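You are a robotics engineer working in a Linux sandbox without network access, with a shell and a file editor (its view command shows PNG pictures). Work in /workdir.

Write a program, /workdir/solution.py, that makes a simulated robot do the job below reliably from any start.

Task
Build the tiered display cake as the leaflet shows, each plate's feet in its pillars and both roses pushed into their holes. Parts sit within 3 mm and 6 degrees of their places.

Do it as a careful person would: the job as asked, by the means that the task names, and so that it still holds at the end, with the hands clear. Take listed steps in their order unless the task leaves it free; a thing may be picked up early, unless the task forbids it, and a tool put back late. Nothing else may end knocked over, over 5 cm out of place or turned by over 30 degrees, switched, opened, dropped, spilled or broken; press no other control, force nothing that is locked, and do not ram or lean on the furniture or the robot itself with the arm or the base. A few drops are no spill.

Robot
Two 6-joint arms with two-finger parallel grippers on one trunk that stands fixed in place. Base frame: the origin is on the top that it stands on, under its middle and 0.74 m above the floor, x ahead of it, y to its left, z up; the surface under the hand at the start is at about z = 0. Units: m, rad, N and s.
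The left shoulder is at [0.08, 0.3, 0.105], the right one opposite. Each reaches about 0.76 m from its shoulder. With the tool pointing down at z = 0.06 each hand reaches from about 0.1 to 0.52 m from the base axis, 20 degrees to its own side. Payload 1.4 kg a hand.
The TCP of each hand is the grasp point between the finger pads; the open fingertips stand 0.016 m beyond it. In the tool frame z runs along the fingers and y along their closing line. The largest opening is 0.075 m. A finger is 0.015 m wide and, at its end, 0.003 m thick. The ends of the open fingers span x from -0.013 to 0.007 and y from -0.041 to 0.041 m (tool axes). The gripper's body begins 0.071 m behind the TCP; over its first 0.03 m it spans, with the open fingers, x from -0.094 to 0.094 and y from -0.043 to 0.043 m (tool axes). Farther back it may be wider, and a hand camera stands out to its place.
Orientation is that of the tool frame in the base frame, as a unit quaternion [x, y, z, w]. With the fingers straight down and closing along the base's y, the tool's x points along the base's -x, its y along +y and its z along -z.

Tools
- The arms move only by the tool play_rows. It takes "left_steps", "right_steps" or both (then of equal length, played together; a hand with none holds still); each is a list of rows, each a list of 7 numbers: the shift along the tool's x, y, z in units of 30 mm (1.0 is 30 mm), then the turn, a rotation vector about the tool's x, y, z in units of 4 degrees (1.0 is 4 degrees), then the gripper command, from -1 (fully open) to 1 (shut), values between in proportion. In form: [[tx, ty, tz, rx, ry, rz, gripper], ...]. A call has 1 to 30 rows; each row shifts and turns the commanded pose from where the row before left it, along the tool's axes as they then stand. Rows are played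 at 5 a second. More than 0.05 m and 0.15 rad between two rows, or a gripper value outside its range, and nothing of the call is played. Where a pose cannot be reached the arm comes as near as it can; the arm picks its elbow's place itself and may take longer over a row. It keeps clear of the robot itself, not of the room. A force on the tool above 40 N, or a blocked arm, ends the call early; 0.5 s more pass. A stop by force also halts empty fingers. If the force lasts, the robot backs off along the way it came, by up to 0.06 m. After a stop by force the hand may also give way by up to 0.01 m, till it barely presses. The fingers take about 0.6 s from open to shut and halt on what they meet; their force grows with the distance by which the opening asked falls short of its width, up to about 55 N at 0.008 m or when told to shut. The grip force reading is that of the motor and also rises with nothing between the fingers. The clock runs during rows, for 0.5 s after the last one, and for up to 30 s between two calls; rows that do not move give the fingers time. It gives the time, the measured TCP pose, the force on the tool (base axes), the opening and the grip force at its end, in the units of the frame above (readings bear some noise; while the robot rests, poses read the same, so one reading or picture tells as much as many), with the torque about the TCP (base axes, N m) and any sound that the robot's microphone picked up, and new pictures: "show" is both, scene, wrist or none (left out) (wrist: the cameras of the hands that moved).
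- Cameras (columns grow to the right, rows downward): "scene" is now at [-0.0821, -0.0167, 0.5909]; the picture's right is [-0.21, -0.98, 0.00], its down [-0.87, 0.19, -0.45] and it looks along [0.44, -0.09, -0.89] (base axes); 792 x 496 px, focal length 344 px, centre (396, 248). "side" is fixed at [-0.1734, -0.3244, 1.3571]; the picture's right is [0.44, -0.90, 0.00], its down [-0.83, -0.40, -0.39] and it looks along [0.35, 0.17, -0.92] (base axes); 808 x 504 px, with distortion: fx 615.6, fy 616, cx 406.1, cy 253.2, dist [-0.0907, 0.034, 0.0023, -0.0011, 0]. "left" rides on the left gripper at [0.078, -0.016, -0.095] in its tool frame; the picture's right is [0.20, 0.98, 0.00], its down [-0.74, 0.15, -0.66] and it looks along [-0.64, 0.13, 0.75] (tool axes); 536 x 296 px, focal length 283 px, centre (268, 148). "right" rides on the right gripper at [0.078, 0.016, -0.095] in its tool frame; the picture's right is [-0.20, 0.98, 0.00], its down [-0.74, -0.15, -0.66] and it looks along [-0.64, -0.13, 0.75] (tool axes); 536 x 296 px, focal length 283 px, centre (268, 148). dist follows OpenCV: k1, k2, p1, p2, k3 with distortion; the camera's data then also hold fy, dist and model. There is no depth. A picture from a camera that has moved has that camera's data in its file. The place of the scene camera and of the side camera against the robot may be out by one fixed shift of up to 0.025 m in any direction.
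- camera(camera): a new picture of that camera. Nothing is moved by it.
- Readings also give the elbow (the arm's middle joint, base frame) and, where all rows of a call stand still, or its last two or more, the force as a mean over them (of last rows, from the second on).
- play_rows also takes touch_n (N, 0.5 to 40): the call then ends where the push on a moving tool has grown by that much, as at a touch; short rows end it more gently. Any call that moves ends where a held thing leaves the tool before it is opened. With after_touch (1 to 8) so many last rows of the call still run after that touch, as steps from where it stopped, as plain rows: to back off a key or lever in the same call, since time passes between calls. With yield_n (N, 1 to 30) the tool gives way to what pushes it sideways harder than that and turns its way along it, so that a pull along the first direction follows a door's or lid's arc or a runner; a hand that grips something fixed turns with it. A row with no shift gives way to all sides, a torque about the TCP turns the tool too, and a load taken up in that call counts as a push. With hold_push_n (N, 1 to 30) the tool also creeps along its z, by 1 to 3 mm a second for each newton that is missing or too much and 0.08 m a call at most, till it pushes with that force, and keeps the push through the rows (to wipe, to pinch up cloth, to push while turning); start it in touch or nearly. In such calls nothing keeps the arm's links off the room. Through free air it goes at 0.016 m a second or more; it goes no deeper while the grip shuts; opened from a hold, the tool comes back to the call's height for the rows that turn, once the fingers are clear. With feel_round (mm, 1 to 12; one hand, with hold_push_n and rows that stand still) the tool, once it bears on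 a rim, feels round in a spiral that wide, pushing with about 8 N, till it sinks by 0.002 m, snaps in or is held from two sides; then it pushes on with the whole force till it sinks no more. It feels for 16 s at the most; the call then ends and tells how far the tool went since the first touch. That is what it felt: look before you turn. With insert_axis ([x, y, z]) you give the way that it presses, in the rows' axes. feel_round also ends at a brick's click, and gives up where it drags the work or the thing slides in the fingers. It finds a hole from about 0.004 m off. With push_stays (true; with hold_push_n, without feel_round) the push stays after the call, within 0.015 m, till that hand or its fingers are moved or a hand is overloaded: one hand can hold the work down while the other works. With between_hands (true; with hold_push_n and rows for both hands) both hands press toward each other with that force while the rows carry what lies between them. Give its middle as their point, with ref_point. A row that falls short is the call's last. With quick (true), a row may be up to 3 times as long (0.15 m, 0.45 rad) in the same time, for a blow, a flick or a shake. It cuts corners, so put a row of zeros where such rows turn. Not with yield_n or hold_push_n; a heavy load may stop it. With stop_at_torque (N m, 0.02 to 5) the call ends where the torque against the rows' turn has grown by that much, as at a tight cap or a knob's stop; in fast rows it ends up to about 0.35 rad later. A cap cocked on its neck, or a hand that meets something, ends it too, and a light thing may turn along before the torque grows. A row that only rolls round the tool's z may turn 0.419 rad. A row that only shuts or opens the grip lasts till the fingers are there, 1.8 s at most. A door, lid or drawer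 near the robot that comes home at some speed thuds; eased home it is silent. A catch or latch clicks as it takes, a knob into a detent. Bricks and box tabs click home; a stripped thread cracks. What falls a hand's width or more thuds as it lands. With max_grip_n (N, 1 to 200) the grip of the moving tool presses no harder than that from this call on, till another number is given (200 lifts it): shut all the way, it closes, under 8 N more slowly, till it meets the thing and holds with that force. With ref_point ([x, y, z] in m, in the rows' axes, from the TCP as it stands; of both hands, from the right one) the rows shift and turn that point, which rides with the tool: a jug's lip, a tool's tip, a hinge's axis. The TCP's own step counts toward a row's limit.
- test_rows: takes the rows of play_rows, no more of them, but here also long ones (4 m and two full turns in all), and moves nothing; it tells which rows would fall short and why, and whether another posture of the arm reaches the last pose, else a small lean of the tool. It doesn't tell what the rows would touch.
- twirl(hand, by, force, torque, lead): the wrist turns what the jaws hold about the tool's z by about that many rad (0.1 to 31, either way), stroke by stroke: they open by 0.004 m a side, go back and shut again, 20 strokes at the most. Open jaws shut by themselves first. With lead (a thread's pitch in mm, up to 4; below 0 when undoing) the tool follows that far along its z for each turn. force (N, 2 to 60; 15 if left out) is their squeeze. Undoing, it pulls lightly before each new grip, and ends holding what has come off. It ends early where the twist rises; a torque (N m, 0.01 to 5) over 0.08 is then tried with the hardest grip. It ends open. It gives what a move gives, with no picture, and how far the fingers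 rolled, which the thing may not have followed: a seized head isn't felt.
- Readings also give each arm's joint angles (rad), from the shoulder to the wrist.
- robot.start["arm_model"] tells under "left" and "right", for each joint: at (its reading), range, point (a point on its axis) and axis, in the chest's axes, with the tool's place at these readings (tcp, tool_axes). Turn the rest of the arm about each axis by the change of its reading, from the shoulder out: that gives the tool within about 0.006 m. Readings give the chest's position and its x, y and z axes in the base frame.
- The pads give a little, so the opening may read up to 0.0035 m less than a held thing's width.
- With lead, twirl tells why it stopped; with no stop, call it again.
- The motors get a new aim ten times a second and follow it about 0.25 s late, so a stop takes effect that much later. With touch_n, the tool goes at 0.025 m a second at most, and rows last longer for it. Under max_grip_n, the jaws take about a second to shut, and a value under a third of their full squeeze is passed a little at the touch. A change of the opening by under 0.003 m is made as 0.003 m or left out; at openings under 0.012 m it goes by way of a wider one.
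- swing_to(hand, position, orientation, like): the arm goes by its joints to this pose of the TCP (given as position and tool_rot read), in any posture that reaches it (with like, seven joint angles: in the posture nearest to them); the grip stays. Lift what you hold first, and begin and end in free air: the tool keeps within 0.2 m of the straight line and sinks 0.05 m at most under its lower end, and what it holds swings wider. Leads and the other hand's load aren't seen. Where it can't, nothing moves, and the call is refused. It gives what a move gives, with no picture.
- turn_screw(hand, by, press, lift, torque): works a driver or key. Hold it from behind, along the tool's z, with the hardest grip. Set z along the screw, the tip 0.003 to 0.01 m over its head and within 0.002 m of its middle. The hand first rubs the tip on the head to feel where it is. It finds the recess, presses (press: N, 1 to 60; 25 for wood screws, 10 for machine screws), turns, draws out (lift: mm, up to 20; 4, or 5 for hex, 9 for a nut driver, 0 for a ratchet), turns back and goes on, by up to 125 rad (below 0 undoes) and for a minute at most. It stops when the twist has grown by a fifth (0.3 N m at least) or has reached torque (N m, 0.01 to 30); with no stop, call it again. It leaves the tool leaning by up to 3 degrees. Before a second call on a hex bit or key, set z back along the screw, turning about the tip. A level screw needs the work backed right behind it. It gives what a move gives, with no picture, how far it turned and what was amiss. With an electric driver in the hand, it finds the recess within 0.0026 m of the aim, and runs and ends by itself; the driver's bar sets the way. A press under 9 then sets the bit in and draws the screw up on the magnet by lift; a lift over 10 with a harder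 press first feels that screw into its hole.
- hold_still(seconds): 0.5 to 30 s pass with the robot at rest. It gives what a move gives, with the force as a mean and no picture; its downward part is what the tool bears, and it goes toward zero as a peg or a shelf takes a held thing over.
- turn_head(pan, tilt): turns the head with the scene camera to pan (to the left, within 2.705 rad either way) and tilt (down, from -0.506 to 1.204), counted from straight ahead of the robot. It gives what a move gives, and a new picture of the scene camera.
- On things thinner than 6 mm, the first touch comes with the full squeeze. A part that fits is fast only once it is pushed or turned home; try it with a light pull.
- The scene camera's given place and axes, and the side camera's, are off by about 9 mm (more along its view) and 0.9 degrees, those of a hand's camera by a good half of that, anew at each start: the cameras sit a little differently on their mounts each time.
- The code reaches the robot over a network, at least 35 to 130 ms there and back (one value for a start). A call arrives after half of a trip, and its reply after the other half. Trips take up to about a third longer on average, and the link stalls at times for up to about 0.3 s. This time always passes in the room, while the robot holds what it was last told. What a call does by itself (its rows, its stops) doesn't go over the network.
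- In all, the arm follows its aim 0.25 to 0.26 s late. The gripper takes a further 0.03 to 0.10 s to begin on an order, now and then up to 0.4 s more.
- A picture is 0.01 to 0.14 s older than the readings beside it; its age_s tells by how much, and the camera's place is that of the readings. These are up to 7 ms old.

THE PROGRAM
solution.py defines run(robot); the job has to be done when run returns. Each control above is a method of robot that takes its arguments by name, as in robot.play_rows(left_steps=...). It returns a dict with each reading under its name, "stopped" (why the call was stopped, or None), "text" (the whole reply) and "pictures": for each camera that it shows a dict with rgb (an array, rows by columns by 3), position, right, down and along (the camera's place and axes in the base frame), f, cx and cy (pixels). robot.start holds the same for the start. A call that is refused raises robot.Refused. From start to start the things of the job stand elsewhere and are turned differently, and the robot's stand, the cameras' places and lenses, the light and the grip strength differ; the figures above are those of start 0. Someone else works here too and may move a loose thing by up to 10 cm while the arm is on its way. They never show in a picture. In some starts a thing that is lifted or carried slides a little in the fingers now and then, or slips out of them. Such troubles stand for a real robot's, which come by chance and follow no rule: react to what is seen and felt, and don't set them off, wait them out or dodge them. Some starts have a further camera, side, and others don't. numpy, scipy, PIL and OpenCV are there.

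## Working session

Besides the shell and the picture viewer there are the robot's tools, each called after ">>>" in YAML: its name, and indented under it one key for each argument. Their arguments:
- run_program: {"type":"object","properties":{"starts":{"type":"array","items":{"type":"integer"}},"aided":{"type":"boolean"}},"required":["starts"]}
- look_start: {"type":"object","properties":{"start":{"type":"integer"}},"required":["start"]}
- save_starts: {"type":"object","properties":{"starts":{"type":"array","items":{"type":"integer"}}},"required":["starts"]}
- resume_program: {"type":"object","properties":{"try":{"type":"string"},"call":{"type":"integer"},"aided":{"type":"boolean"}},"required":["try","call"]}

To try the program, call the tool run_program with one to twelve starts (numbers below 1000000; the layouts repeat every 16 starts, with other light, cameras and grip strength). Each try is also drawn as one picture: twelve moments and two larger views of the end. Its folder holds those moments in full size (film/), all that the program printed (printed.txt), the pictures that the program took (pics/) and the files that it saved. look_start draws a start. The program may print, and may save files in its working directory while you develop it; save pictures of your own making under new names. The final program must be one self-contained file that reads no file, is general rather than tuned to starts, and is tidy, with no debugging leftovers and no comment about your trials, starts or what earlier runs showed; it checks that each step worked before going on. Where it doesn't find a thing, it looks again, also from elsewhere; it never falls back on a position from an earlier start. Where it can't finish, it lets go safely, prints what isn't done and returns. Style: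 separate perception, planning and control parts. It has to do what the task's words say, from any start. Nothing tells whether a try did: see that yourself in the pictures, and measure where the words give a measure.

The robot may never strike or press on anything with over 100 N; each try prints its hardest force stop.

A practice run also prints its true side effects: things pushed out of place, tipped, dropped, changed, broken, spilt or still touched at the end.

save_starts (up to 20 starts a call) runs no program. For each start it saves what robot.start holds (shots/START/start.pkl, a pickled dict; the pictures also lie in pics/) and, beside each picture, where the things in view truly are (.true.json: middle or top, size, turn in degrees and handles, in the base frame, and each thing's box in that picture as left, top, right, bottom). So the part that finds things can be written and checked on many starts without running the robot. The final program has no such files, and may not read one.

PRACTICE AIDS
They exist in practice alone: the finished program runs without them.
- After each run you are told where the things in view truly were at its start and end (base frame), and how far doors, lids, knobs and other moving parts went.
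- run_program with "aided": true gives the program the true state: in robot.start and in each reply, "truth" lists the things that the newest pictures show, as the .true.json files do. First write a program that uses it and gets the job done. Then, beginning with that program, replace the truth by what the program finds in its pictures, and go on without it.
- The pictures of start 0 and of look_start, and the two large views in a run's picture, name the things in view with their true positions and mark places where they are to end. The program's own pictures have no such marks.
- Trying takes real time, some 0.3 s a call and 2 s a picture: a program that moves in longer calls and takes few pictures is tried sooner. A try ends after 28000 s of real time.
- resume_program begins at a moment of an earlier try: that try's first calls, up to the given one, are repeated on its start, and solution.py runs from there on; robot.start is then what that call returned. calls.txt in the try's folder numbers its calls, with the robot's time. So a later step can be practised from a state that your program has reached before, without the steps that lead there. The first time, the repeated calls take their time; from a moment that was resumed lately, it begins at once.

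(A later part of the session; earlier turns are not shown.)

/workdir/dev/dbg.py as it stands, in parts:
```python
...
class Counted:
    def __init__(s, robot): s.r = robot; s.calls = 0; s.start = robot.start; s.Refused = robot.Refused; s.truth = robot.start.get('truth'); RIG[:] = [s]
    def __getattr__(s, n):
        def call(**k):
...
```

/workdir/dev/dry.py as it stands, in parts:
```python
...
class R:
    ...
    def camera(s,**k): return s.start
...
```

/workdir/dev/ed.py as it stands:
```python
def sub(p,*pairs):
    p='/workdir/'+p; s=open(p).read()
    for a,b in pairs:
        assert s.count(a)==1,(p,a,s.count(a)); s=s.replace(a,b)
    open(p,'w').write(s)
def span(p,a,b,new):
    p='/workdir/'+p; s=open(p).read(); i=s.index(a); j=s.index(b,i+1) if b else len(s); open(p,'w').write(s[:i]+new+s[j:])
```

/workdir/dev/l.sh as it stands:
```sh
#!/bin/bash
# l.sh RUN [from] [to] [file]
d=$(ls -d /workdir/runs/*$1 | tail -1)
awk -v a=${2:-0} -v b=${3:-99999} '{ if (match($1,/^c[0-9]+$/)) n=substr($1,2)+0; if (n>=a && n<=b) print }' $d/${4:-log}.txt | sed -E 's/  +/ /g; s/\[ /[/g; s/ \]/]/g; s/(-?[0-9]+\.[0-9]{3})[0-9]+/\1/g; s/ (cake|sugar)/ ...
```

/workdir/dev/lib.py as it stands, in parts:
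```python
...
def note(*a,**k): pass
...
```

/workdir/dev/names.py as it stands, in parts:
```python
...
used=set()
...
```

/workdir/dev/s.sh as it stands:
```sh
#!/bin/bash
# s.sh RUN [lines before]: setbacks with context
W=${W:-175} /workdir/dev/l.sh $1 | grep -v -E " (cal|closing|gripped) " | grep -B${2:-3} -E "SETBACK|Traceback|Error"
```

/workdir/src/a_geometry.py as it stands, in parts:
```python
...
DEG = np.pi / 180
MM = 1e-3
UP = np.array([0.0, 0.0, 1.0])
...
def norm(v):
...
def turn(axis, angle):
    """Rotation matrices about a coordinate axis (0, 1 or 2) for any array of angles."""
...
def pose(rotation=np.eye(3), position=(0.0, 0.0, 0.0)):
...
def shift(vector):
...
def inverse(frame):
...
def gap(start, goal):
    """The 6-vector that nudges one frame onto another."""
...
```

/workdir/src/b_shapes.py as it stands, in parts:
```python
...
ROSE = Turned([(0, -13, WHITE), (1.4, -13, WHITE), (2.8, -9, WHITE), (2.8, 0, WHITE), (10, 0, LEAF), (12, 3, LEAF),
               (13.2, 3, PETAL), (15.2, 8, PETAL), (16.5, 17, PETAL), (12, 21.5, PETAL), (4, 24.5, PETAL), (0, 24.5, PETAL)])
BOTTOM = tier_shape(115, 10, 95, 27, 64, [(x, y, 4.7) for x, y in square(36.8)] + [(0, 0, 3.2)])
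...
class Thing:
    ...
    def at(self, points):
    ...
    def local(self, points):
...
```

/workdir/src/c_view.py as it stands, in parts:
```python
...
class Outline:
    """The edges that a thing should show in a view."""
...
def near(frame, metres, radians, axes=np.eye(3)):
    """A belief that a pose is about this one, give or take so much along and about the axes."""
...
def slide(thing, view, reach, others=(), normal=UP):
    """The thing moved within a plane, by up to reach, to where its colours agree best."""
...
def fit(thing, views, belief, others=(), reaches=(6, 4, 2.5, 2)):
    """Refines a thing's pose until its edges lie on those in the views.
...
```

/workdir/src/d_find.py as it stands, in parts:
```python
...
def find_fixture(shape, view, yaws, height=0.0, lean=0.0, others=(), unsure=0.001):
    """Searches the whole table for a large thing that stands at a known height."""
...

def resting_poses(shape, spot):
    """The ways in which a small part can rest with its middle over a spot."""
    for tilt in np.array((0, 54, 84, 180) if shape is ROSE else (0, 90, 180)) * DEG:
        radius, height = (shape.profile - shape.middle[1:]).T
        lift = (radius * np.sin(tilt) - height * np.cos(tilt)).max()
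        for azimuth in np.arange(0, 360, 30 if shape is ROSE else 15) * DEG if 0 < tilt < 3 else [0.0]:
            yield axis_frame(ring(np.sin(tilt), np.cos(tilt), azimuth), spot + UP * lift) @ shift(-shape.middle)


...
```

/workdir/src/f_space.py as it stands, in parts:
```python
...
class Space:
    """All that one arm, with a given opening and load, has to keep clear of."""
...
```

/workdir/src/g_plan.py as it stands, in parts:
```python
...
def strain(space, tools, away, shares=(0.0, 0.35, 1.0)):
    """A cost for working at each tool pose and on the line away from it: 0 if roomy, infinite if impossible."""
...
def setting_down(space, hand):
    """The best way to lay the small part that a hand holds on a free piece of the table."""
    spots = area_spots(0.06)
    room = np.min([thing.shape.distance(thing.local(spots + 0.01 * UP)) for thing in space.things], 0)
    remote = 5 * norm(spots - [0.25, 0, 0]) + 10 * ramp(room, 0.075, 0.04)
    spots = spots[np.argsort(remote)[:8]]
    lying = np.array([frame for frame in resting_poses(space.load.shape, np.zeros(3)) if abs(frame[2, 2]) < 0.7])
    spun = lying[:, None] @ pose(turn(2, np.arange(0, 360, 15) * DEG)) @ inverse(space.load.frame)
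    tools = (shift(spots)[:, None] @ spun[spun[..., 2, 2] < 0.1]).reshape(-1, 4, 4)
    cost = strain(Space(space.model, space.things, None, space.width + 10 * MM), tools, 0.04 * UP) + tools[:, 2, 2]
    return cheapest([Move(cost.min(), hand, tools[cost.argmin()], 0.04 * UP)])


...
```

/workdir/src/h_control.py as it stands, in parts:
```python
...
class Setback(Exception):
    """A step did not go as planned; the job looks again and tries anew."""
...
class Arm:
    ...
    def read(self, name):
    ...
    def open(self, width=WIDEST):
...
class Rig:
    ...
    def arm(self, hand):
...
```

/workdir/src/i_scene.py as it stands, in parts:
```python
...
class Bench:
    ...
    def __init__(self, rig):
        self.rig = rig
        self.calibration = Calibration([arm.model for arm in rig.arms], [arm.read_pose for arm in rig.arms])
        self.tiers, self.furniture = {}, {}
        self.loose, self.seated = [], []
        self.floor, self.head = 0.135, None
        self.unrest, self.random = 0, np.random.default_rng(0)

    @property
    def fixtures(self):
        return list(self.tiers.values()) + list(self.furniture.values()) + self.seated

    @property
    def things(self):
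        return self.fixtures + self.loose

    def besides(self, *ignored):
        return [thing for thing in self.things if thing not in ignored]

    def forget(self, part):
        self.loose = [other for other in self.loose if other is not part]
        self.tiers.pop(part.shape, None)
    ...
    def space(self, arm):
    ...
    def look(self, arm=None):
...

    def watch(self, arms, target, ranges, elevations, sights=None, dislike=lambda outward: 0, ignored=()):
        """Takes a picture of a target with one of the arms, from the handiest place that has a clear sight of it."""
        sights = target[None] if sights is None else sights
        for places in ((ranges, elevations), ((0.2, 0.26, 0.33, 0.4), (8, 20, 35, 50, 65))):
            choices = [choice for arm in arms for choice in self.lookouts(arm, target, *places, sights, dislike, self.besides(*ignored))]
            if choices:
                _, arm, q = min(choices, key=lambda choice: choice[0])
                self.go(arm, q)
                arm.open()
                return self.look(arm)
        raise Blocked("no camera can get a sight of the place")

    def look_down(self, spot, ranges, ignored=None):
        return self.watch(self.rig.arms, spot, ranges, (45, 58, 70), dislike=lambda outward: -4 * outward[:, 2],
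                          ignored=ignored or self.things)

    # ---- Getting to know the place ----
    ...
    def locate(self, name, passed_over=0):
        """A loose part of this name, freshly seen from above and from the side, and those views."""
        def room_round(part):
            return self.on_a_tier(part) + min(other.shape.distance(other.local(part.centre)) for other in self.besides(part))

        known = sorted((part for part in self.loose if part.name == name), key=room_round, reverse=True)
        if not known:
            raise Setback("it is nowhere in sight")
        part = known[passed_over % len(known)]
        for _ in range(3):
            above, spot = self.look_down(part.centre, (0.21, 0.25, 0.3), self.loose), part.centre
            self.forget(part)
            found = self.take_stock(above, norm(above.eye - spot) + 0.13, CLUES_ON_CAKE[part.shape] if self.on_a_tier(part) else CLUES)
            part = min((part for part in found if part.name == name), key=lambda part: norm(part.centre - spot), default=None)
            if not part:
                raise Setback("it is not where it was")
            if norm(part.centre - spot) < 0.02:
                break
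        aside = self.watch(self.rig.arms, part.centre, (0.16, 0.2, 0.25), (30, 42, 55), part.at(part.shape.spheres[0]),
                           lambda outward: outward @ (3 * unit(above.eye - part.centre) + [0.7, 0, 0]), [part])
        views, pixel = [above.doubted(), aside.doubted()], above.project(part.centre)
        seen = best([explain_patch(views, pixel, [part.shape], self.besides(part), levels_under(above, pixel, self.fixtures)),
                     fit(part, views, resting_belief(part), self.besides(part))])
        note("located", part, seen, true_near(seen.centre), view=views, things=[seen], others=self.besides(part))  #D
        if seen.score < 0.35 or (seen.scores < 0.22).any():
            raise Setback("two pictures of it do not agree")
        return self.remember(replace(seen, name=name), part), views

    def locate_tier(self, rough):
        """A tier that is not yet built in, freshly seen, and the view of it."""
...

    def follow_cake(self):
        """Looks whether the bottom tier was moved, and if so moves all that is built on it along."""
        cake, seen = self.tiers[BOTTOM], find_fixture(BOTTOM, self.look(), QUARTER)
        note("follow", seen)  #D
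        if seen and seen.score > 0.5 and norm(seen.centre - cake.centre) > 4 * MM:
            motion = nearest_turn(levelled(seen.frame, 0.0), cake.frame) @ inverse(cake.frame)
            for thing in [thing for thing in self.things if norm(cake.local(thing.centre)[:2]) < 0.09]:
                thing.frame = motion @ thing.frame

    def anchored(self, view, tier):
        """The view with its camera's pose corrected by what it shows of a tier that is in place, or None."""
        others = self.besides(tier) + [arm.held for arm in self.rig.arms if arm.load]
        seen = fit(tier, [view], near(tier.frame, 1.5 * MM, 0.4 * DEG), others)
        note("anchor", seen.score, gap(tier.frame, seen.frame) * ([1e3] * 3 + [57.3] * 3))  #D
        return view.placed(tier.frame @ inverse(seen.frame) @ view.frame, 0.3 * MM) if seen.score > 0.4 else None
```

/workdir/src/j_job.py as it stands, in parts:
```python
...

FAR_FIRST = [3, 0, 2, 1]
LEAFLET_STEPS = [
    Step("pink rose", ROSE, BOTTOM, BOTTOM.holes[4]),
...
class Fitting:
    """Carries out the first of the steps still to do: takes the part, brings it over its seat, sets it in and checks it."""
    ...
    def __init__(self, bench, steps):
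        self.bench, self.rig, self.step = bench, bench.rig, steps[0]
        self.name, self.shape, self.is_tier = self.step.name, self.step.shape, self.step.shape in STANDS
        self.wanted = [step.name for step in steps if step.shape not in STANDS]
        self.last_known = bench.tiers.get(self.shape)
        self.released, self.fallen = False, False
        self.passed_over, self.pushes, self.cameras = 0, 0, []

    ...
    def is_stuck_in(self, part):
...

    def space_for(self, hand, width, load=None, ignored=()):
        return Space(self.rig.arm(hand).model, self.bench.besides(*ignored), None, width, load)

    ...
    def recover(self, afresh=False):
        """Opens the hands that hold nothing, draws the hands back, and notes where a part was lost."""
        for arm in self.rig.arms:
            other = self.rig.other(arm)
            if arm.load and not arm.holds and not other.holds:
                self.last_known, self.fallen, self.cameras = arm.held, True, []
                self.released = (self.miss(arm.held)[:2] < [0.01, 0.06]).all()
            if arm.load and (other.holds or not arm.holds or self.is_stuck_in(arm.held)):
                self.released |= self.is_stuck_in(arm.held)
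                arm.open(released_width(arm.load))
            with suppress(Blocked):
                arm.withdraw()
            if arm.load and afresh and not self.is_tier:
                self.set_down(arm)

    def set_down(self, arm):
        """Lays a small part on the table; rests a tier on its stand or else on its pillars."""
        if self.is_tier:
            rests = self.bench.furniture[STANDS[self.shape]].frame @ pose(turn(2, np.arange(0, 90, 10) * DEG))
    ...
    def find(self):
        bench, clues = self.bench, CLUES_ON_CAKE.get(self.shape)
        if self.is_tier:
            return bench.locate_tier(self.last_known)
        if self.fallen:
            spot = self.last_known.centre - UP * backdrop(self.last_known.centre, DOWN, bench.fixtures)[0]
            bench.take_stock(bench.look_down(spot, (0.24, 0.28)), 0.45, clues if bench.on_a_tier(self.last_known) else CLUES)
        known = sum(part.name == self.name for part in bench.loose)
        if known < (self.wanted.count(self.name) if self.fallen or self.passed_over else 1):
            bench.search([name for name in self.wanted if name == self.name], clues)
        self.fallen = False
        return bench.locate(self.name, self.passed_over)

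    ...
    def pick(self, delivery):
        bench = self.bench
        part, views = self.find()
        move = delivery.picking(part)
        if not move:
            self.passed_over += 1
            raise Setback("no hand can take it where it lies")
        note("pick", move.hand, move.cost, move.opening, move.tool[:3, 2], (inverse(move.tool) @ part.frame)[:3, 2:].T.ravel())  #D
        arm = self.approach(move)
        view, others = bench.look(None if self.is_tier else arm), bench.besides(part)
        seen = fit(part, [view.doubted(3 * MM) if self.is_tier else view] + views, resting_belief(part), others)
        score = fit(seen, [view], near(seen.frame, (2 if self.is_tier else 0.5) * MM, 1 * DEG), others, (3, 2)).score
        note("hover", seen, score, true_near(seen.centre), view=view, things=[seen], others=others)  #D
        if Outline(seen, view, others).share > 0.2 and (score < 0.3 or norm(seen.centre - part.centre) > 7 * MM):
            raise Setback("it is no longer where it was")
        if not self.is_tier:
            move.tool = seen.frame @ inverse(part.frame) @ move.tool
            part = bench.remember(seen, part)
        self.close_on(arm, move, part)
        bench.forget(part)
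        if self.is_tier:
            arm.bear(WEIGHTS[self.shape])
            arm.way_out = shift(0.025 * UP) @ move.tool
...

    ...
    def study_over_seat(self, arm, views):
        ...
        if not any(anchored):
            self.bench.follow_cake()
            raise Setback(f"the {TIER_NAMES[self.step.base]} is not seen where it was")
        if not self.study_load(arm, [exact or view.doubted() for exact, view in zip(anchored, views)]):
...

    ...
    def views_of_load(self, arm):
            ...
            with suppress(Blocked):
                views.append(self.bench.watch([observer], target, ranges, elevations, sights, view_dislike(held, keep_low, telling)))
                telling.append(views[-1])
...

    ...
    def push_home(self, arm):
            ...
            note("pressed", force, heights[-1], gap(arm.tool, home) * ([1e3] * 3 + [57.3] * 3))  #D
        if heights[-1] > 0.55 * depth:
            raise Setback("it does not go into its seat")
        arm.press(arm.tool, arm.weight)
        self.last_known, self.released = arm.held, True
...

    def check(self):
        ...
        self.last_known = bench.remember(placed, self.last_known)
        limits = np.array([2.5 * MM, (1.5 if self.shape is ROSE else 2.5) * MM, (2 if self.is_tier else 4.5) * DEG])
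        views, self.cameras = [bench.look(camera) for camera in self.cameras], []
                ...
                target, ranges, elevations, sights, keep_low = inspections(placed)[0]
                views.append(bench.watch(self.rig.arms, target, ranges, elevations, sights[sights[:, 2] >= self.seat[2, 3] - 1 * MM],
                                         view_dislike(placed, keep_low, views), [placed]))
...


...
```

```bash
cd /workdir && cat > /tmp/e1.py <<'EOF'
exec(open('/workdir/dev/ed.py').read())
sub('src/d_find.py',
('''def resting_poses(shape, spot):
    """The ways in which a small part can rest with its middle over a spot."""
    for tilt in np.array((0, 54, 84, 180) if shape is ROSE else (0, 90, 180)) * DEG:
''','''def stack_motion(stack, centre, view):
    """The motion on the table that takes a stack of things to a new centre and turns it as the view shows it."""
    def support(motion):
        moved = [thing.moved(motion) for thing in stack]
        return sum(fit(thing, [view], near(thing.frame, 1 * MM, 0.3 * DEG), [other for other in moved if other is not thing], (3, 2)).support
                   for thing in moved)

    return max(pose(turn(2, np.arange(-45, 45, 1.5) * DEG), centre * [1, 1, 0]) @ shift(stack[0].centre * [-1, -1, 0]), key=support)


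def resting_poses(shape, spot, tilts=None):
    """The ways in which a small part can rest with its middle over a spot."""
    for tilt in np.array(tilts or ((0, 54, 84, 180) if shape is ROSE else (0, 90, 180))) * DEG:
'''))
sub('src/g_plan.py',
('''    lying = np.array([frame for frame in resting_poses(space.load.shape, np.zeros(3)) if abs(frame[2, 2]) < 0.7])
    spun = lying[:, None] @ pose(turn(2, np.arange(0, 360, 15) * DEG)) @ inverse(space.load.frame)
    tools = (shift(spots)[:, None] @ spun[spun[..., 2, 2] < 0.1]).reshape(-1, 4, 4)
    cost = strain(Space(space.model, space.things, None, space.width + 10 * MM), tools, 0.04 * UP) + tools[:, 2, 2]
''','''    resting = np.array(list(resting_poses(space.load.shape, np.zeros(3), (30, 54, 90, 130))))
    spun = resting[::2, None] @ pose(turn(2, np.arange(0, 360, 30) * DEG)) @ inverse(space.load.frame)
    tools = (shift(spots)[:, None] @ spun[spun[..., 2, 2] < -0.2]).reshape(-1, 4, 4)
    steepness = np.abs((tools @ space.load.frame)[:, 2, 2])
    cost = strain(Space(space.model, space.things, None, space.width + 10 * MM), tools, 0.04 * UP) + tools[:, 2, 2] + 3 * steepness
'''))
sub('src/i_scene.py',
('''        return self.watch(self.rig.arms, spot, ranges, (45, 58, 70), dislike=lambda outward: -4 * outward[:, 2],
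                          ignored=ignored or self.things)
''','''        return self.watch(spot, ranges, (45, 58, 70), dislike=lambda outward: -4 * outward[:, 2], ignored=ignored or self.things)[1]
'''),
('''    def watch(self, arms, target, ranges, elevations, sights=None, dislike=lambda outward: 0, ignored=()):
        """Takes a picture of a target with one of the arms, from the handiest place that has a clear sight of it."""
        sights = target[None] if sights is None else sights
''','''    def watch(self, target, ranges, elevations, sights=None, dislike=lambda outward: 0, ignored=()):
        """Takes a picture of a target with an empty hand, from the handiest place that has a clear sight of it."""
        sights, arms = target[None] if sights is None else sights, [arm for arm in self.rig.arms if not arm.load]
'''),
('''ignored=ignored or self.things)[1]''','''ignored=ignored or self.things)'''),
('''self.watch(self.rig.arms, part.centre,''','''self.watch(part.centre,'''))
span('src/i_scene.py','    def follow_cake(self):','    def anchored(','''    def follow_cake(self):
        """Looks whether the bottom tier was shifted or turned, and if so moves all that is built on it along."""
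        cake, rough = self.tiers[BOTTOM], find_fixture(BOTTOM, self.look(), [0.0])
        stack = [cake] + [thing for thing in self.besides(cake) if norm(cake.local(thing.centre)[:2]) < 0.09]
        rough = rough if rough and rough.score > 0.45 else cake
        view = self.look_down(rough.at(UP * BOTTOM.top), (0.27, 0.31))
        seen = fit(slide(rough, view, 0.01), [view], near(rough.frame, [0.01, 0.01, 1 * MM], 0.3 * DEG))
        motion = stack_motion(stack, seen.centre, view)
        change = gap(cake.frame, motion @ cake.frame)
        note("follow", rough, seen, change * ([1e3] * 3 + [57.3] * 3), view=view, things=[t.moved(motion) for t in stack])  #D
        if seen.score > 0.4 and (norm(change[:3]) > 3 * MM or norm(change[3:]) > 2 * DEG):
            for thing in stack:
                thing.frame = motion @ thing.frame

''')
sub('src/j_job.py',
('''self.bench.watch([observer], target,''','''self.bench.watch(target,'''),
('''bench.watch(self.rig.arms, target,''','''bench.watch(target,'''),
('''        self.released, self.fallen = False, False
''','''        self.released = self.fallen = self.seat_in_doubt = False
'''),
('''            if arm.load and afresh and not self.is_tier:
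                self.set_down(arm)
''','''            if arm.load and afresh and not self.is_tier:
                self.set_down(arm)
        if self.seat_in_doubt:
            self.seat_in_doubt, self.cameras = False, []
            self.bench.follow_cake()
'''),
('''            self.bench.follow_cake()
            raise Setback(f"the {TIER''','''            self.seat_in_doubt = True
            raise Setback(f"the {TIER'''),
('''        if heights[-1] > 0.55 * depth:
            raise''','''        if heights[-1] > 0.55 * depth:
            self.seat_in_doubt = True
            raise'''),
('''            return bench.locate_tier(self.last_known)
''','''            return bench.locate_tier(self.last_known)
        if self.stuck:
            return self.last_known, []
'''),
('''    def space_for(self''','''    @property
    def stuck(self):
        """Whether the pictures plainly showed a rose part of the way in its hole. Pulling it out would drag the cake."""
        return bool(self.last_known) and self.last_known.score > 0.4 and self.is_stuck_in(self.last_known)

    def space_for(self'''),
('''        if Outline(seen, view, others).share > 0.2 and (score < 0.3 or norm(seen.centre - part.centre) > 7 * MM):
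            raise''','''        if Outline(seen, view, others).share > 0.2 and (score < 0.3 or norm(seen.centre - part.centre) > 7 * MM):
            part.score = 0.0
            raise'''),
('''        if not self.is_tier:
            move.tool = seen.frame''','''        if not self.is_tier and not self.stuck:
            move.tool = seen.frame'''),
('''(1.5 if self.shape is ROSE else 2.5) * MM''','''(2.2 if self.shape is ROSE else 2.5) * MM'''))
EOF
python3 /tmp/e1.py && python3 dev/build.py && python3 dev/names.py | grep -E "undefined|unused (globals|member)"; cat dev/lib.py | head -60; cat dev/rigat.py; ls dev
```

```text
2286 lines
undefined restore STATE
unused globals {'TRUTH', 'os'}
unused member persistent_id
unused member persistent_load
unused member __getattr__
import glob,pickle,sys,time,json
sys.path.insert(0,'/workdir/dev')
for _f in sorted(glob.glob('/workdir/src/*.py')): exec(compile(open(_f).read(),_f,'exec'))
np.set_printoptions(precision=3,suppress=True,linewidth=200)
from mont import mont
def draw(view,things,s=2,others=(),mask=False,crop=None):
    im=cv2.resize(view.rgb,None,fx=s,fy=s,interpolation=cv2.INTER_CUBIC)
    if mask:
        v,u=np.mgrid[0:view.size[1]:2,0:view.size[0]:2]; h=view.bulk.hides(view.eye,view.eye+view.rays(np.c_[u.ravel(),v.ravel()])*2).reshape(u.shape)
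        for c in cv2.findContours(h.astype('uint8'),cv2.RETR_LIST,cv2.CHAIN_APPROX_SIMPLE)[0]: cv2.polylines(im,[c*2*s],True,(255,0,255))
    for t in things:
        o=Outline(t,view,[x for x in list(things)+list(others) if x is not t])
        if not len(o.points): continue
        m,p=o.measure(2)
        for px,q in zip(o.pixels,p*np.exp(-.5*m*m)): cv2.circle(im,tuple(np.rint(((px+.5)*s-.5)*16).astype(int)),12,(0,0,255) if q>.3 else (255,0,0),-1,cv2.LINE_AA,4)
        cv2.putText(im,f'{t.name} {t.score:.2f}',tuple((view.project(t.centre)*s+[10,10]).astype(int)),0,.45,(0,255,255))
    if crop:
        c=(view.project(things[0].centre)*s); im=cv2.getRectSubPix(im,(crop*s,crop*s),tuple(map(float,np.rint(c)+.5)))
    return im
def picframe(p): return pose(Rotation.from_matrix(np.c_[p['right'],p['down'],p['along']]).as_matrix(),p['position'])
ARMS={h:ArmModel(h) for h in HANDS}
def logview(l,C=None):
    o=l['last']; v=View(l['pic'],picframe(l['pic']),None)
    A={h:ArmModel(h) for h in HANDS}
    if C is not None:
        A[l['cam']].base=C@inverse(v.frame)@A[l['cam']].base; v.frame=C
    v.bulk=Bulk([(A[h],A[h].joints(o[h+'_joint angles']),o[h+'_width']) for h in HANDS]); return v
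def bundle(pairs,fixed={},pose_sig=(.01,.1),others=lambda t,v:()):
    """pairs: (thing, view). Solves dr,dz per circle. fixed: {(r,z):(fix_r,fix_z)}"""
    keys={};blocks=[]
    for t,v in pairs:
        o=Outline(t,v,others(t,v)); 
        if len(o.points)<12: continue
        m,p=o.measure(3); P=apply(inverse(t.frame),o.points); sh=t.shape
        d=np.abs(norm(P[:,None,:2]-sh.origins[:,:2])-sh.start)+np.abs(P[:,None,2]-sh.origins[:,2]); c=d.argmin(1); ok=d.min(1)<1e-6
        loc=(o.points-v.eye)@v.frame[:3,:3]; sl=v.focal*np.c_[o.normals,-(o.normals*loc[:,:2]).sum(1)/loc[:,2]]/loc[:,2:]@v.frame[:3,:3].T
        A=np.c_[sl,np.cross(o.points-t.frame[:3,3],sl)]; B=np.zeros((len(A),80)); sl=sl@t.frame[:3,:3]
        for i in np.where(ok)[0]:
            og=sh.origins[c[i]]; k=(round(sh.start[c[i]]*1e3,1),round(og[2]*1e3,1)); j=keys.setdefault(k,len(keys))
            B[i,2+2*j]=sl[i]@unit((P[i]-og)*[1,1,0])*MM; B[i,3+2*j]=sl[i,2]*MM; B[i,int(og[2]<0)]=sl[i]@(np.sign(og)*[1,1,0])*MM
        blocks.append((A[ok],B[ok],m[ok],p[ok]))
    left=[b[2] for b in blocks]
    for sc in (2,1,.7,.7):
        H=np.eye(80)*.05; g=np.zeros(80)
        for k,f in fixed.items():
            for a in (0,1):
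                if f[a] and k in keys: H[2+2*keys[k]+a,2+2*keys[k]+a]=1e9
        S=[]
        for (A,B,m,p),l in zip(blocks,left):
            w=p/(1+(l/sc)**2); Ai=np.linalg.inv(A.T@(w[:,None]*A)+np.diag(np.repeat(1/np.array(pose_sig)**2,3))); AB=A.T@(w[:,None]*B)
            H+=B.T@(w[:,None]*B)-AB.T@Ai@AB; g+=B.T@(w*m)-AB.T@Ai@A.T@(w*m); S.append((w,Ai))
        x=np.linalg.solve(H,g); left=[m-B@x-A@Ai@A.T@(w*(m-B@x)) for (A,B,m,p),(w,Ai) in zip(blocks,S)]
    sd=np.sqrt(np.diag(np.linalg.inv(H))); Ball=np.concatenate([b[1] for b in blocks]); l=np.concatenate(left); p=np.concatenate([b[3] for b in blocks])
    print('views',len(blocks),'holes %+.2f±%.2f feet %+.2f±%.2f'%(x[0],sd[0],x[1],sd[1]))
    for k,j in sorted(keys.items(),key=lambda a:a[0][::-1]):
        s=Ball[:,2+2*j]!=0; print('  (%5.1f,%5.1f) -> r %.2f±%.2f z %.2f±%.2f  n %d plain %.2f med %.2f'%(*k,k[0]+x[2+2*j],sd[2+2*j],k[1]+x[3+2*j],sd[3+2*j],s.sum(),p[s].mean(),np.median(abs(l[s]))))
def truth_of(s):
    T=[]
    for f in glob.glob(f'/workdir/shots/{s%16}/pics/*.true.json'):
        for t in json.load(open(f))['things']:
def put(bench,x,held=None,hand=None):
    """Puts the bench's arms where a record has them."""
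    for arm,q,w in zip(bench.rig.arms,x['q'],x['widths']):
        m=q.copy()
        for _ in range(4): m+=q-arm.model.true_joints(m-arm.model.offsets)
        p=arm.model.as_read(m); r=bench.rig.reading
        r[arm.hand+'_position']=p[:3,3]; r[arm.hand+'_tool_rot']=Rotation.from_matrix(p[:3,:3]).as_quat(); r[arm.hand+'_width']=w; arm.command=p
    if held: a=bench.rig.arm(hand); a.load=held.moved(inverse(a.tool)); bench.tiers.pop(held.shape,None)
def state_before(r,call): 
    f=[f for f in sorted(glob.glob(rundir(r)+'/state_*.pkl')) if int(f[-8:-4])<=call][-1]
    return _U(open(f,'rb')).load()[1]
base.py
build.py
cal1.py
cal2.py
cal3.py
cal4.py
cal5.py
cal6.py
dbg.py
dry.py
ed.py
heldset.py
kin.py
l.sh
lib.py
mont.py
names.py
p1.py
p2.py
p3.py
p4.py
plantest.py
rigat.py
s.sh
show.py
x1.py
x2.py
x3.py
x4.py
x5.py
x6.py
```

```bash
cd /workdir && cat > /tmp/e2.py <<'EOF'
exec(open('/workdir/dev/ed.py').read())
sub('src/j_job.py',
('''        limits = np.array([2.5 * MM, (2.2 if self.shape is ROSE else 2.5) * MM, (2 if self.is_tier else 4.5) * DEG])
''','''        limits = TOLERANCE * (1.0 if self.pushes > 1 else [0.8, 0.8, 0.35 if self.is_tier else 0.75])
'''),
('''FAR_FIRST = [3, 0, 2, 1]
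''','''TOLERANCE = np.array([3 * MM, 3 * MM, 6 * DEG])
FAR_FIRST = [3, 0, 2, 1]
'''))
EOF
python3 /tmp/e2.py && python3 dev/build.py runs/025_start13/state_0286.pkl; cat dev/build.py
```

```text
2289 lines
import glob,sys,re
src=''.join(open(f).read() for f in sorted(glob.glob('/workdir/src/*.py')))
if sys.argv[1:]==['final']:
    src=''.join(l for l in src.splitlines(True) if not l.rstrip().endswith('#D')).replace('\n         bench.','\n        bench.')
else:
    src+=open('/workdir/dev/dbg.py').read()+''.join(open(f).read() if f.endswith('.py') else '\nSTATE=%r\n'%__import__('base64').b64encode(open(f,'rb').read()) for f in sys.argv[1:])+'''
_run=run
def run(robot):
    t=time.process_time()
    try: _run(Counted(robot))
    except Exception: note(traceback.format_exc()); print(traceback.format_exc()[-600:])
    note('cpu',time.process_time()-t)
'''
compile(src,'solution.py','exec'); open('/workdir/solution.py','w').write(src); print(len(src.splitlines()),'lines')
```

>>> resume_program:
  try: "025_start13"
  call: 286
  aided: true

```text
start 13: the program ran to its end; ended at 761 s after 0 calls; force stops 0; side effects: none; picture: runs/026_start13/film.png
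truly, at the start (base frame, m): middle cake tier middle [0.29, -0.4, 0.063], turned -90.0 degrees; top cake tier middle [0.455, -0.405, 0.06], turned -90.0 degrees; tall pillar middle [0.292, 0.308, 0.032], turned -88.0 degrees; short pillar middle [0.294, -0.025, 0.013], turned -137.0 degrees; tall pillar middle [0.405, 0.099, 0.032], turned -67.0 degrees; short pillar middle [0.178, 0.062, 0.009], turned 165.0 degrees; tall pillar middle [0.123, 0.162, 0.032], turned 77.0 degrees; short pillar middle [0.123, 0.094, 0.009], turned 19.0 degrees; tall pillar middle [0.116, -0.093, 0.032], turned -153.0 degrees; short pillar middle [0.153, -0.024, 0.009], turned 154.0 degrees; pink sugar rose middle [0.398, 0.187, 0.016], turned -116.0 degrees; red sugar rose middle [0.407, 0.335, 0.019], turned 42.0 degrees; bottom cake tier middle [0.31, -0.15, 0.032], turned -90.0 degrees; leaflet middle [0.568, 0.028, 0.133], turned -85.0 degrees
truly, at the end (base frame, m): middle cake tier middle [0.29, -0.4, 0.063], turned -90.0 degrees; top cake tier middle [0.455, -0.405, 0.06], turned -90.0 degrees; tall pillar middle [0.292, 0.308, 0.032], turned -88.0 degrees; short pillar middle [0.269, -0.044, 0.013], turned -145.0 degrees; tall pillar middle [0.405, 0.099, 0.032], turned -67.0 degrees; short pillar middle [0.178, 0.062, 0.009], turned 165.0 degrees; tall pillar middle [0.123, 0.162, 0.032], turned 77.0 degrees; short pillar middle [0.123, 0.094, 0.009], turned 19.0 degrees; tall pillar middle [0.116, -0.093, 0.032], turned -153.0 degrees; short pillar middle [0.153, -0.024, 0.009], turned 154.0 degrees; pink sugar rose middle [0.306, -0.167, 0.07], turned -131.0 degrees; red sugar rose middle [0.407, 0.335, 0.019], turned 42.0 degrees; bottom cake tier middle [0.306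, -0.166, 0.032], turned -78.0 degrees; leaflet middle [0.568, 0.028, 0.133], turned -85.0 degrees
.py", line 2287, in run
    try: _run(Counted(robot))
         ~~~~^^^^^^^^^^^^^^^^
  File "solution.py", line 2200, in run
    bench, steps, fitting = Bench(Rig(robot)), list(LEAFLET_STEPS), None
                                  ~~~^^^^^^^
  File "solution.py", line 1549, in __init__
    self.left, self.right = self.arms = [Arm(self, hand) for hand in HANDS]
                                         ~~~^^^^^^^^^^^^
  File "solution.py", line 1386, in __init__
    self.first_picture = rig.robot.start["pictures"][hand]
                         ~~~~~~~~~~~~~~~~~~~~~~~~~~~^^^^^^
KeyError: 'left'
```

```bash
cd /workdir && cat > /tmp/e3.py <<'EOF'
exec(open('/workdir/dev/ed.py').read())
sub('dev/dbg.py',
('''s.truth = robot.start.get('truth'); RIG[:] = [s]
''','''s.truth = robot.start.get('truth'); RIG[:] = [s]; [s.start.setdefault('pictures', {}).update(robot.camera(camera=c)['pictures']) for c in ('left', 'right', 'scene') if c not in s.start.get('pictures', {})]
'''))
EOF
python3 /tmp/e3.py && python3 dev/build.py runs/025_start13/state_0286.pkl
```

```text
2289 lines
```

>>> resume_program:
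  try: "025_start13"
  call: 286
  aided: true

```text
start 13: the program ran to its end; ended at 2084 s after 682 calls; force stops 0; side effects: none; picture: runs/027_start13/film.png
truly, at the start (base frame, m): middle cake tier middle [0.29, -0.4, 0.063], turned -90.0 degrees; top cake tier middle [0.455, -0.405, 0.06], turned -90.0 degrees; tall pillar middle [0.292, 0.308, 0.032], turned -88.0 degrees; short pillar middle [0.294, -0.025, 0.013], turned -137.0 degrees; tall pillar middle [0.405, 0.099, 0.032], turned -67.0 degrees; short pillar middle [0.178, 0.062, 0.009], turned 165.0 degrees; tall pillar middle [0.123, 0.162, 0.032], turned 77.0 degrees; short pillar middle [0.123, 0.094, 0.009], turned 19.0 degrees; tall pillar middle [0.116, -0.093, 0.032], turned -153.0 degrees; short pillar middle [0.153, -0.024, 0.009], turned 154.0 degrees; pink sugar rose middle [0.398, 0.187, 0.016], turned -116.0 degrees; red sugar rose middle [0.407, 0.335, 0.019], turned 42.0 degrees; bottom cake tier middle [0.31, -0.15, 0.032], turned -90.0 degrees; leaflet middle [0.568, 0.028, 0.133], turned -85.0 degrees
truly, at the end (base frame, m): middle cake tier middle [0.307, -0.165, 0.135], turned -168.0 degrees; top cake tier middle [0.308, -0.166, 0.22], turned -78.0 degrees; short pillar middle [0.324, -0.139, 0.176], turned -132.0 degrees; tall pillar middle [0.262, -0.138, 0.083], turned -56.0 degrees; short pillar middle [0.281, -0.149, 0.176], turned 0.0 degrees; tall pillar middle [0.334, -0.122, 0.083], turned 78.0 degrees; short pillar middle [0.333, -0.182, 0.176], turned -18.0 degrees; tall pillar middle [0.35, -0.194, 0.083], turned 179.0 degrees; short pillar middle [0.29, -0.191, 0.176], turned 142.0 degrees; red sugar rose middle [0.308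, -0.166, 0.25], turned -86.0 degrees; bottom cake tier middle [0.306, -0.166, 0.032], turned -78.0 degrees
tall pillar: it does not go into its seat
middle tier: a straight move of the left arm leaves its reach
middle tier: it does not sit in its place
```

```bash
cd /workdir && dev/s.sh 027_start13 9; W=200 dev/l.sh 027_start13 | grep follow
```

```text
c304 held <tall pillar [.358 -.163 .117] tilt .6 az 1 s .58> [-1.204 .985 .120 -.517 .363 .004] TRUE tall pillar [.356, -.164, .117] tilt 1 yaw -178.0 [.57 .6] #5 #6
c314 anchor .558 [-.681 -.389 -.041 .006 .140 -.002] 
c314 anchor .5 [.315 -.650 .123 .034 .175 .021] 
c314 held <tall pillar [.360 -.166 .100] tilt .5 az -145 s .59> [.209 -.192 .226 .446 -.469 .001] TRUE tall pillar [.358, -.167, .1] tilt 1 yaw -178.0 [.65 .57] #7 #8
c314 aimed [-.806 .267 -1.337 -.303 .439 -.] 
c315 lowered .013 [1.052 .135 -13.148 -.690 .903 .518] 
c316 pressed 2 .013 [.919 -.154 -13.358 -.162 .481 .354] 
c317 pressed 4 .013 [.390 .138 -13.150 .070 .206 .374] 
c318 pressed 6 .013 [.322 .316 -13.009 .172 .190 .098] 
c318 SETBACK it does not go into its seat 
--
c459 check <tall pillar [.264 -.137 .082] tilt .7 az 67 s .66> [.625 -.037 .660] TRUE tall pillar [.262, -.138, .083] tilt 0 yaw -56.0 [.65 .67] #45 #46
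c459 checkpoint 5 middle tier 
c462 tier located < [.292 -.4 .062] tilt .0 az 36 s .81> TRUE middle tier [.29, -.4, .063] tilt 0 yaw -90.0 #47
c462 stock [] #48
c462 pick right 7.02 .026 [.983 .175 -.053] [. .998 -.052 .074 -.002 .000] 
c467 hover < [.291 -.400 .063] tilt .1 az 42 s .77> .748 TRUE middle tier [.29, -.4, .063] tilt 0 yaw -90.0 #49
c475 onward left 4.22 True [.410 -.912 .] [.375 .129 .146] 
c487 held < [.304 .099 .162] tilt 3.3 az 109 s .59> [-2.468 .227 -1.312 -3.238 -1.203 -.622] TRUE middle tier [.304, .101, .164] tilt 3 yaw -2.0 [.68 .49] #50 #51
c492 held < [.306 .100 .162] tilt 3.5 az 108 s .50> [1.682 .387 -.477 -.250 -.033 -.002] TRUE middle tier [.304, .101, .164] tilt 3 yaw -2.0 [.45 .55] #52 #53
c492 SETBACK a straight move of the left arm leaves its reach 
--
c554 anchor .749 [.605 .950 -1.201 -.079 -.005 -.03] 
c554 check < [.308 -.168 .134] tilt 2.6 az 71 s .23> [2.834 .183 2.553] TRUE middle tier [.309, -.163, .138] tilt 5 yaw -80.0 [.23] #62
c556 anchor .749 [.605 .950 -1.201 -.079 -.005 -.03] 
c556 anchor .823 [-.258 -.410 .069 -.307 -.121 .] 
c556 check < [.311 -.163 .139] tilt 4.8 az 11 s .61> [2.893 4.568 5.072] TRUE middle tier [.309, -.163, .138] tilt 5 yaw -80.0 [.4 .81] #63 #64
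c558 anchor .749 [.605 .950 -1.201 -.079 -.005 -.03] 
c558 anchor .823 [-.258 -.410 .069 -.307 -.121 .] 
c558 anchor .853 [-.631 .242 -.032 .113 .074 .] 
c558 check < [.311 -.163 .139] tilt 4.8 az 9 s .71> [2.644 4.739 5.000] TRUE middle tier [.309, -.163, .138] tilt 5 yaw -80.0 [.57 .81 .74] #65 #66 #67
c558 SETBACK it does not sit in its place 
c322 follow < [.307 -.166 .032] tilt .0 az 0 s .87> < [.308 -.166 .031] tilt .1 az -39 s .60> [.532 -.019 . . . -33.002] #9
```

```bash
cd /workdir && W=185 dev/l.sh 027_start13 493 620 | grep -v -E "anchor|stock"; W=185 dev/l.sh 027_start13 520 553 trace
```

```text
c493 onward left 4.32 True [.727 -.685 .] [.371 .217 .165] 
c502 held < [.318 .162 .183] tilt .5 az -80 s .56> [-1.51 -1.166 -.697 .334 -.190 -.271] TRUE middle tier [.318, .164, .185] tilt 1 yaw -13.0 [.71 .37] #54 #55
c507 held < [.318 .163 .184] tilt .6 az -1 s .50> [-.136 1.138 .489 -.488 .556 .005] TRUE middle tier [.318, .164, .185] tilt 1 yaw -13.0 [.42 .57] #56 #57
c517 closing [-.014 .550 .268 .088 .199 -.043] 
c518 gripped .003 
c522 onward left 0 False [-.306 -.951 .003] [.378 -.189 .115] 
c532 held < [.308 -.167 .169] tilt .7 az 175 s .64> [-.757 -.960 .195 .055 -.413 1.155] TRUE middle tier [.307, -.167, .168] tilt 1 yaw -77.0 [.72 .55] #58 #59
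c540 held < [.306 -.168 .143] tilt .5 az -25 s .57> [-1.587 -1.966 -1.019 .078 .263 .551] TRUE middle tier [.306, -.166, .143] tilt 0 yaw -78.0 [.57] #60
c540 aimed [1.676 2.058 2.504 -.199 -.411 -.708] 
c545 held < [.308 -.166 .145] tilt .3 az 158 s .53> [.174 -.237 .593 .061 -.075 -.034] TRUE middle tier [.308, -.164, .145] tilt 1 yaw -79.0 [.53] #61
c545 aimed [-.798 .440 .124 .127 .319 -.118] 
c546 lowered .007 [.073 -.390 -8.031 .537 .161 .077] 
c547 pressed 2 .006 [.102 -.378 -5.518 -.432 -.570 .144] 
c548 pressed 4 .004 [.199 -.433 -4.207 -.371 -.168 .199] 
c549 pressed 6 .003 [.078 -.354 -2.819 -.277 -.103 .142] 
c554 check < [.308 -.168 .134] tilt 2.6 az 71 s .23> [2.834 .183 2.553] TRUE middle tier [.309, -.163, .138] tilt 5 yaw -80.0 [.23] #62
c556 check < [.311 -.163 .139] tilt 4.8 az 11 s .61> [2.893 4.568 5.072] TRUE middle tier [.309, -.163, .138] tilt 5 yaw -80.0 [.4 .81] #63 #64
c558 check < [.311 -.163 .139] tilt 4.8 az 9 s .71> [2.644 4.739 5.000] TRUE middle tier [.309, -.163, .138] tilt 5 yaw -80.0 [.57 .81 .74] #65 #66 #67
c558 SETBACK it does not sit in its place 
c561 tier located < [.311 -.163 .138] tilt 4.8 az 9 s .79> TRUE middle tier [.309, -.163, .138] tilt 5 yaw -80.0 #68
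c561 pick left 1.05 .026 [.917 -.392 -.070] [-. -1. . -.055 .002 .055] 
c570 hover < [.311 -.163 .138] tilt 4.7 az 11 s .78> .786 TRUE middle tier [.309, -.163, .138] tilt 5 yaw -80.0 #70
c573 closing [.496 -.412 .761 -.151 .235 .082] 
c574 gripped .003 
c578 onward left 0 False [-.373 -.927 .002] [.278 -.093 .115] 
c589 held < [.305 -.167 .170] tilt .3 az -77 s .60> [-3.312 -.944 -.010 .517 .148 .191] TRUE middle tier [.305, -.167, .169] tilt 0 yaw -168.0 [.59 .61] #71 #72
c593 held < [.307 -.168 .146] tilt .3 az 59 s .63> [-.946 -2.200 .377 -.087 .118 -.569] TRUE middle tier [.307, -.166, .146] tilt 0 yaw -168.0 [.63] #73
c593 aimed [.626 2.151 -.956 .224 -.134 .373] 
c599 held < [.308 -.165 .145] tilt .2 az 86 s .63> [-.109 .139 -.302 .012 .043 -.135] TRUE middle tier [.308, -.163, .145] tilt 0 yaw -168.0 [.63] #74
c599 aimed [-.390 -.538 -.394 .244 -.017 .151] 
c600 lowered .001 [.453 .539 -1.200 .311 .476 -.023] 
c601 pressed 2 -.000 [1.558 .938 -.024 -.344 -.302 .193] 
c606 check < [.306 -.167 .135] tilt .2 az -3 s .63> [2.269 .809 .240] TRUE middle tier [.306, -.165, .135] tilt 0 yaw -168.0 [.63] #75
c606 checkpoint 6 short pillar 
c611 located <short pillar [.153 -.025 .009] tilt 90.9 az 64 s .75> <short pillar [.154 -.025 .008] tilt 91.0 az 64 s .65> TRUE short pillar [.153, -.024, .009] tilt 91 yaw 154.0 #77 #7
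c611 pick right .443 .034 [-.007 -.016 -.999] [-1. -. . .035 . .008] 
c618 hover <short pillar [.156 -.025 .010] tilt 91.5 az 64 s .69> .784 TRUE short pillar [.153, -.024, .009] tilt 91 yaw 154.0 #79
c520 right bear [395.9 159.2 166.6] lead [-4. 1.8 9.3 1. -1.1 .1] q [38. 40. 98. -49. 49. 92.] [.5 -.9 .2 -.8 -.3 .1] F [.5 . -1.1] w .003
c521 right open [395.7 159.4 167.9] lead [-3.9 1.5 8. .7 -1.1 .1] q [38. 40. 98. -50. 49. 92.] [.4 -.9 .3 -.5 -.3 -.2] F [.4 .4 .2] w .030
c522 right glide [428.8 159.8 171.9] lead [1.8 -1.6 5. .3 -.7 -.1] q [36. 45. 89. -46. 51. 92.] [-.3 -.4 -.3 .1 .1 -.2] F [-1.8 -.9 .7] w .030
c524 right travel [282.2 -391. 270.3] lead [-1.6 .8 4. -.7 -.4 -.5] q [-26. -30. 101. 64. 7. -6.] [.7 -.5 -.5 .2 -1.2 .5] F [.9 -.1 .6] w .030
c526 left travel [380.6 -187.6 153.1] lead [-1.8 -2.2 12.6 -.8 -.2 -.4] q [-40. 54. 75. -40. -68. -91.] [-.3 -.6 -1. -.2 -.1 -1.2] F [-.4 .7 -1.2] w .003
c527 left settle [379.1 -189.9 151.] lead [-2.5 -1.7 12. -.8 -.4 -.2] q [-40. 55. 74. -40. -68. -90.] [-.3 -.9 -.4 -.4 .1 -.9] F [1.9 -1. -1.9] w .003
c528 right travel [228.5 -173.9 222.4] lead [-1.2 1.6 1.9 .1 .1 -.] q [29. -31. 108. 71. 1. 39.] [.6 .2 -.5 .4 -.3 .6] F [.6 -.7 -.5] w .030
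c529 right open [228.5 -173.8 221.] lead [-1.2 1.5 3.3 .3 -.3 -.1] q [29. -30. 108. 71. 1. 39.] [.6 -.1 -.6 .3 -.3 .7] F [.4 -.3 .5] w .074
c531 right travel [281.2 -313.5 112.6] lead [.5 -.7 1.8 -. -.3 -.4] q [-35. -10. 126. 70. 57. -74.] [-.2 -.4 -.1 -.1 .2 .3] F [.9 -.1 1.4] w .074
c533 left glide [378.3 -190.2 134.3] lead [-1.8 -1.6 10.6 -1.1 -.6 -.5] q [-40. 57. 74. -42. -69. -91.] [-.2 -.3 -.8 -1.3 -.3 -1.3] F [-1. -.2 -2.] w .003
c534 left glide [377.7 -190. 124.2] lead [-.2 -1.2 12.3 -1.3 -.8 -.1] q [-40. 59. 74. -43. -69. -91.] [-.1 -.5 -.7 -1.5 -. -1.4] F [-1.1 1.1 -.9] w .003
c535 left settle [378. -190.1 125.] lead [1. -1.1 15.9 -1.4 -.8 .4] q [-40. 58. 74. -43. -69. -91.] [-. -1.1 -.4 -1.3 .5 -1.4] F [.6 .5 -2.4] w .003
c536 left settle [377.9 -190.1 125.] lead [2.1 -1.3 18. -1.4 -.8 .6] q [-40. 58. 74. -43. -69. -91.] [. -1.2 -.7 -.8 .6 -1.4] F [-1.4 .6 -1.6] w .003
c537 left settle [378.9 -190.8 125.8] lead [1.6 -.4 17.9 -1.4 -.7 .4] q [-40. 58. 74. -43. -69. -91.] [.1 -1.3 -.5 -1.1 .4 -1.5] F [1.4 -.5 -2.1] w .003
c538 left settle [378.4 -189.3 124.2] lead [.8 -.6 18.8 -1.5 -.9 .2] q [-40. 58. 74. -43. -69. -91.] [. -1.3 -.6 -1.1 .2 -1.5] F [2.2 -2.8 -3.] w .003
c539 left settle [378.7 -189.8 124.3] lead [. -1.1 20.2 -1.5 -1. -.1] q [-40. 58. 74. -43. -69. -91.] [-.1 -1.3 -.9 -.8 -. -1.5] F [.7 -.7 -2.2] w .003
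c541 left glide [378.5 -189.6 126.5] lead [3.2 1.1 19.3 -1.6 -1.2 .] q [-40. 58. 73. -43. -70. -91.] [.3 -1.1 -1.2 -.8 -.3 -1.2] F [-1.4 .2 -3.] w .003
c542 left settle [380.2 -188.4 130.2] lead [3. .9 16.5 -1.5 -1.1 .4] q [-40. 59. 72. -42. -70. -91.] [.3 -1. -.7 -1.3 .1 -1.3] F [-1.4 1.2 -1.5] w .003
c543 left settle [380.7 -188.6 129.6] lead [1.5 -.5 13.8 -1. -.7 .4] q [-40. 59. 73. -44. -70. -92.] [. -1. -.5 -.5 .4 -.9] F [. .3 -1.5] w .003
c544 left settle [380.7 -188.6 127.1] lead [.6 -.3 15.5 -1. -.7 -.] q [-40. 59. 73. -43. -70. -91.] [. -1.1 -.7 -.2 -.1 -.9] F [-.4 -.6 -2.1] w .003
c546 left glide [379.8 -187.9 123.8] lead [.4 -.4 6.3 -.4 -.3 .] q [-40. 59. 73. -45. -70. -92.] [-. -.5 -.3 . . -.3] F [-1.4 .2 -.8] w .003
c547 left press [379.8 -187.9 121.3] lead [.5 -.5 7.3 -1.1 -1.6 .1] q [-40. 59. 73. -43. -70. -91.] [-. -.5 -.3 -.5 .1 .6] F [.8 -.2 -.6] w .003
c548 left press [379.7 -187.9 120.] lead [.1 -.1 -3.5 -.7 -1.5 .1] q [-40. 59. 73. -43. -70. -91.] [-. .4 .1 -.8 .1 1.3] F [.2 -.4 1.1] w .003
c549 left press [379.8 -188. 118.6] lead [-.7 .5 -13. -.2 -1.8 -.] q [-40. 59. 73. -43. -70. -91.] [-. 1. .4 -.3 -. 2.8] F [3.4 -2.5 1.9] w .003
c550 left press [379.8 -188. 119.2] lead [.5 -.1 5.4 -1. -1.4 .1] q [-40. 59. 73. -43. -70. -91.] [. -.4 -.1 -.9 .1 .4] F [-1.4 .4 1.3] w .003
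c551 left bear [379.6 -187.9 119.6] lead [.6 -.3 6.5 -.7 -1.1 .] q [-40. 59. 73. -43. -70. -91.] [. -.5 -.4 . . .4] F [-1.2 .2 .2] w .003
c552 left open [379.8 -188.1 119.6] lead [.4 -.1 6.6 -.7 -1.2 -.1] q [-40. 59. 73. -43. -70. -91.] [. -.5 -.4 .1 -.1 .5] F [.5 .1 .3] w .029
c553 left glide [403.5 -197. 117.5] lead [3.4 .5 3.5 -.7 -.8 -.1] q [-39. 65. 61. -36. -71. -90.] [.3 .5 -1.4 -.3 -.3 -.1] F [-2. 1.8 .6] w .029
```

```bash
cd /workdir && cat > dev/x7.py <<'EOF'

_check = Fitting.check
def check(self):
    global TOLERANCE
    keep = TOLERANCE
    if self.shape is ROSE and self.pushes == 1: TOLERANCE = keep * 0.01
    try: return _check(self)
    finally: TOLERANCE = keep
Fitting.check = check
EOF
python3 dev/build.py dev/x7.py
```

```text
2296 lines
```

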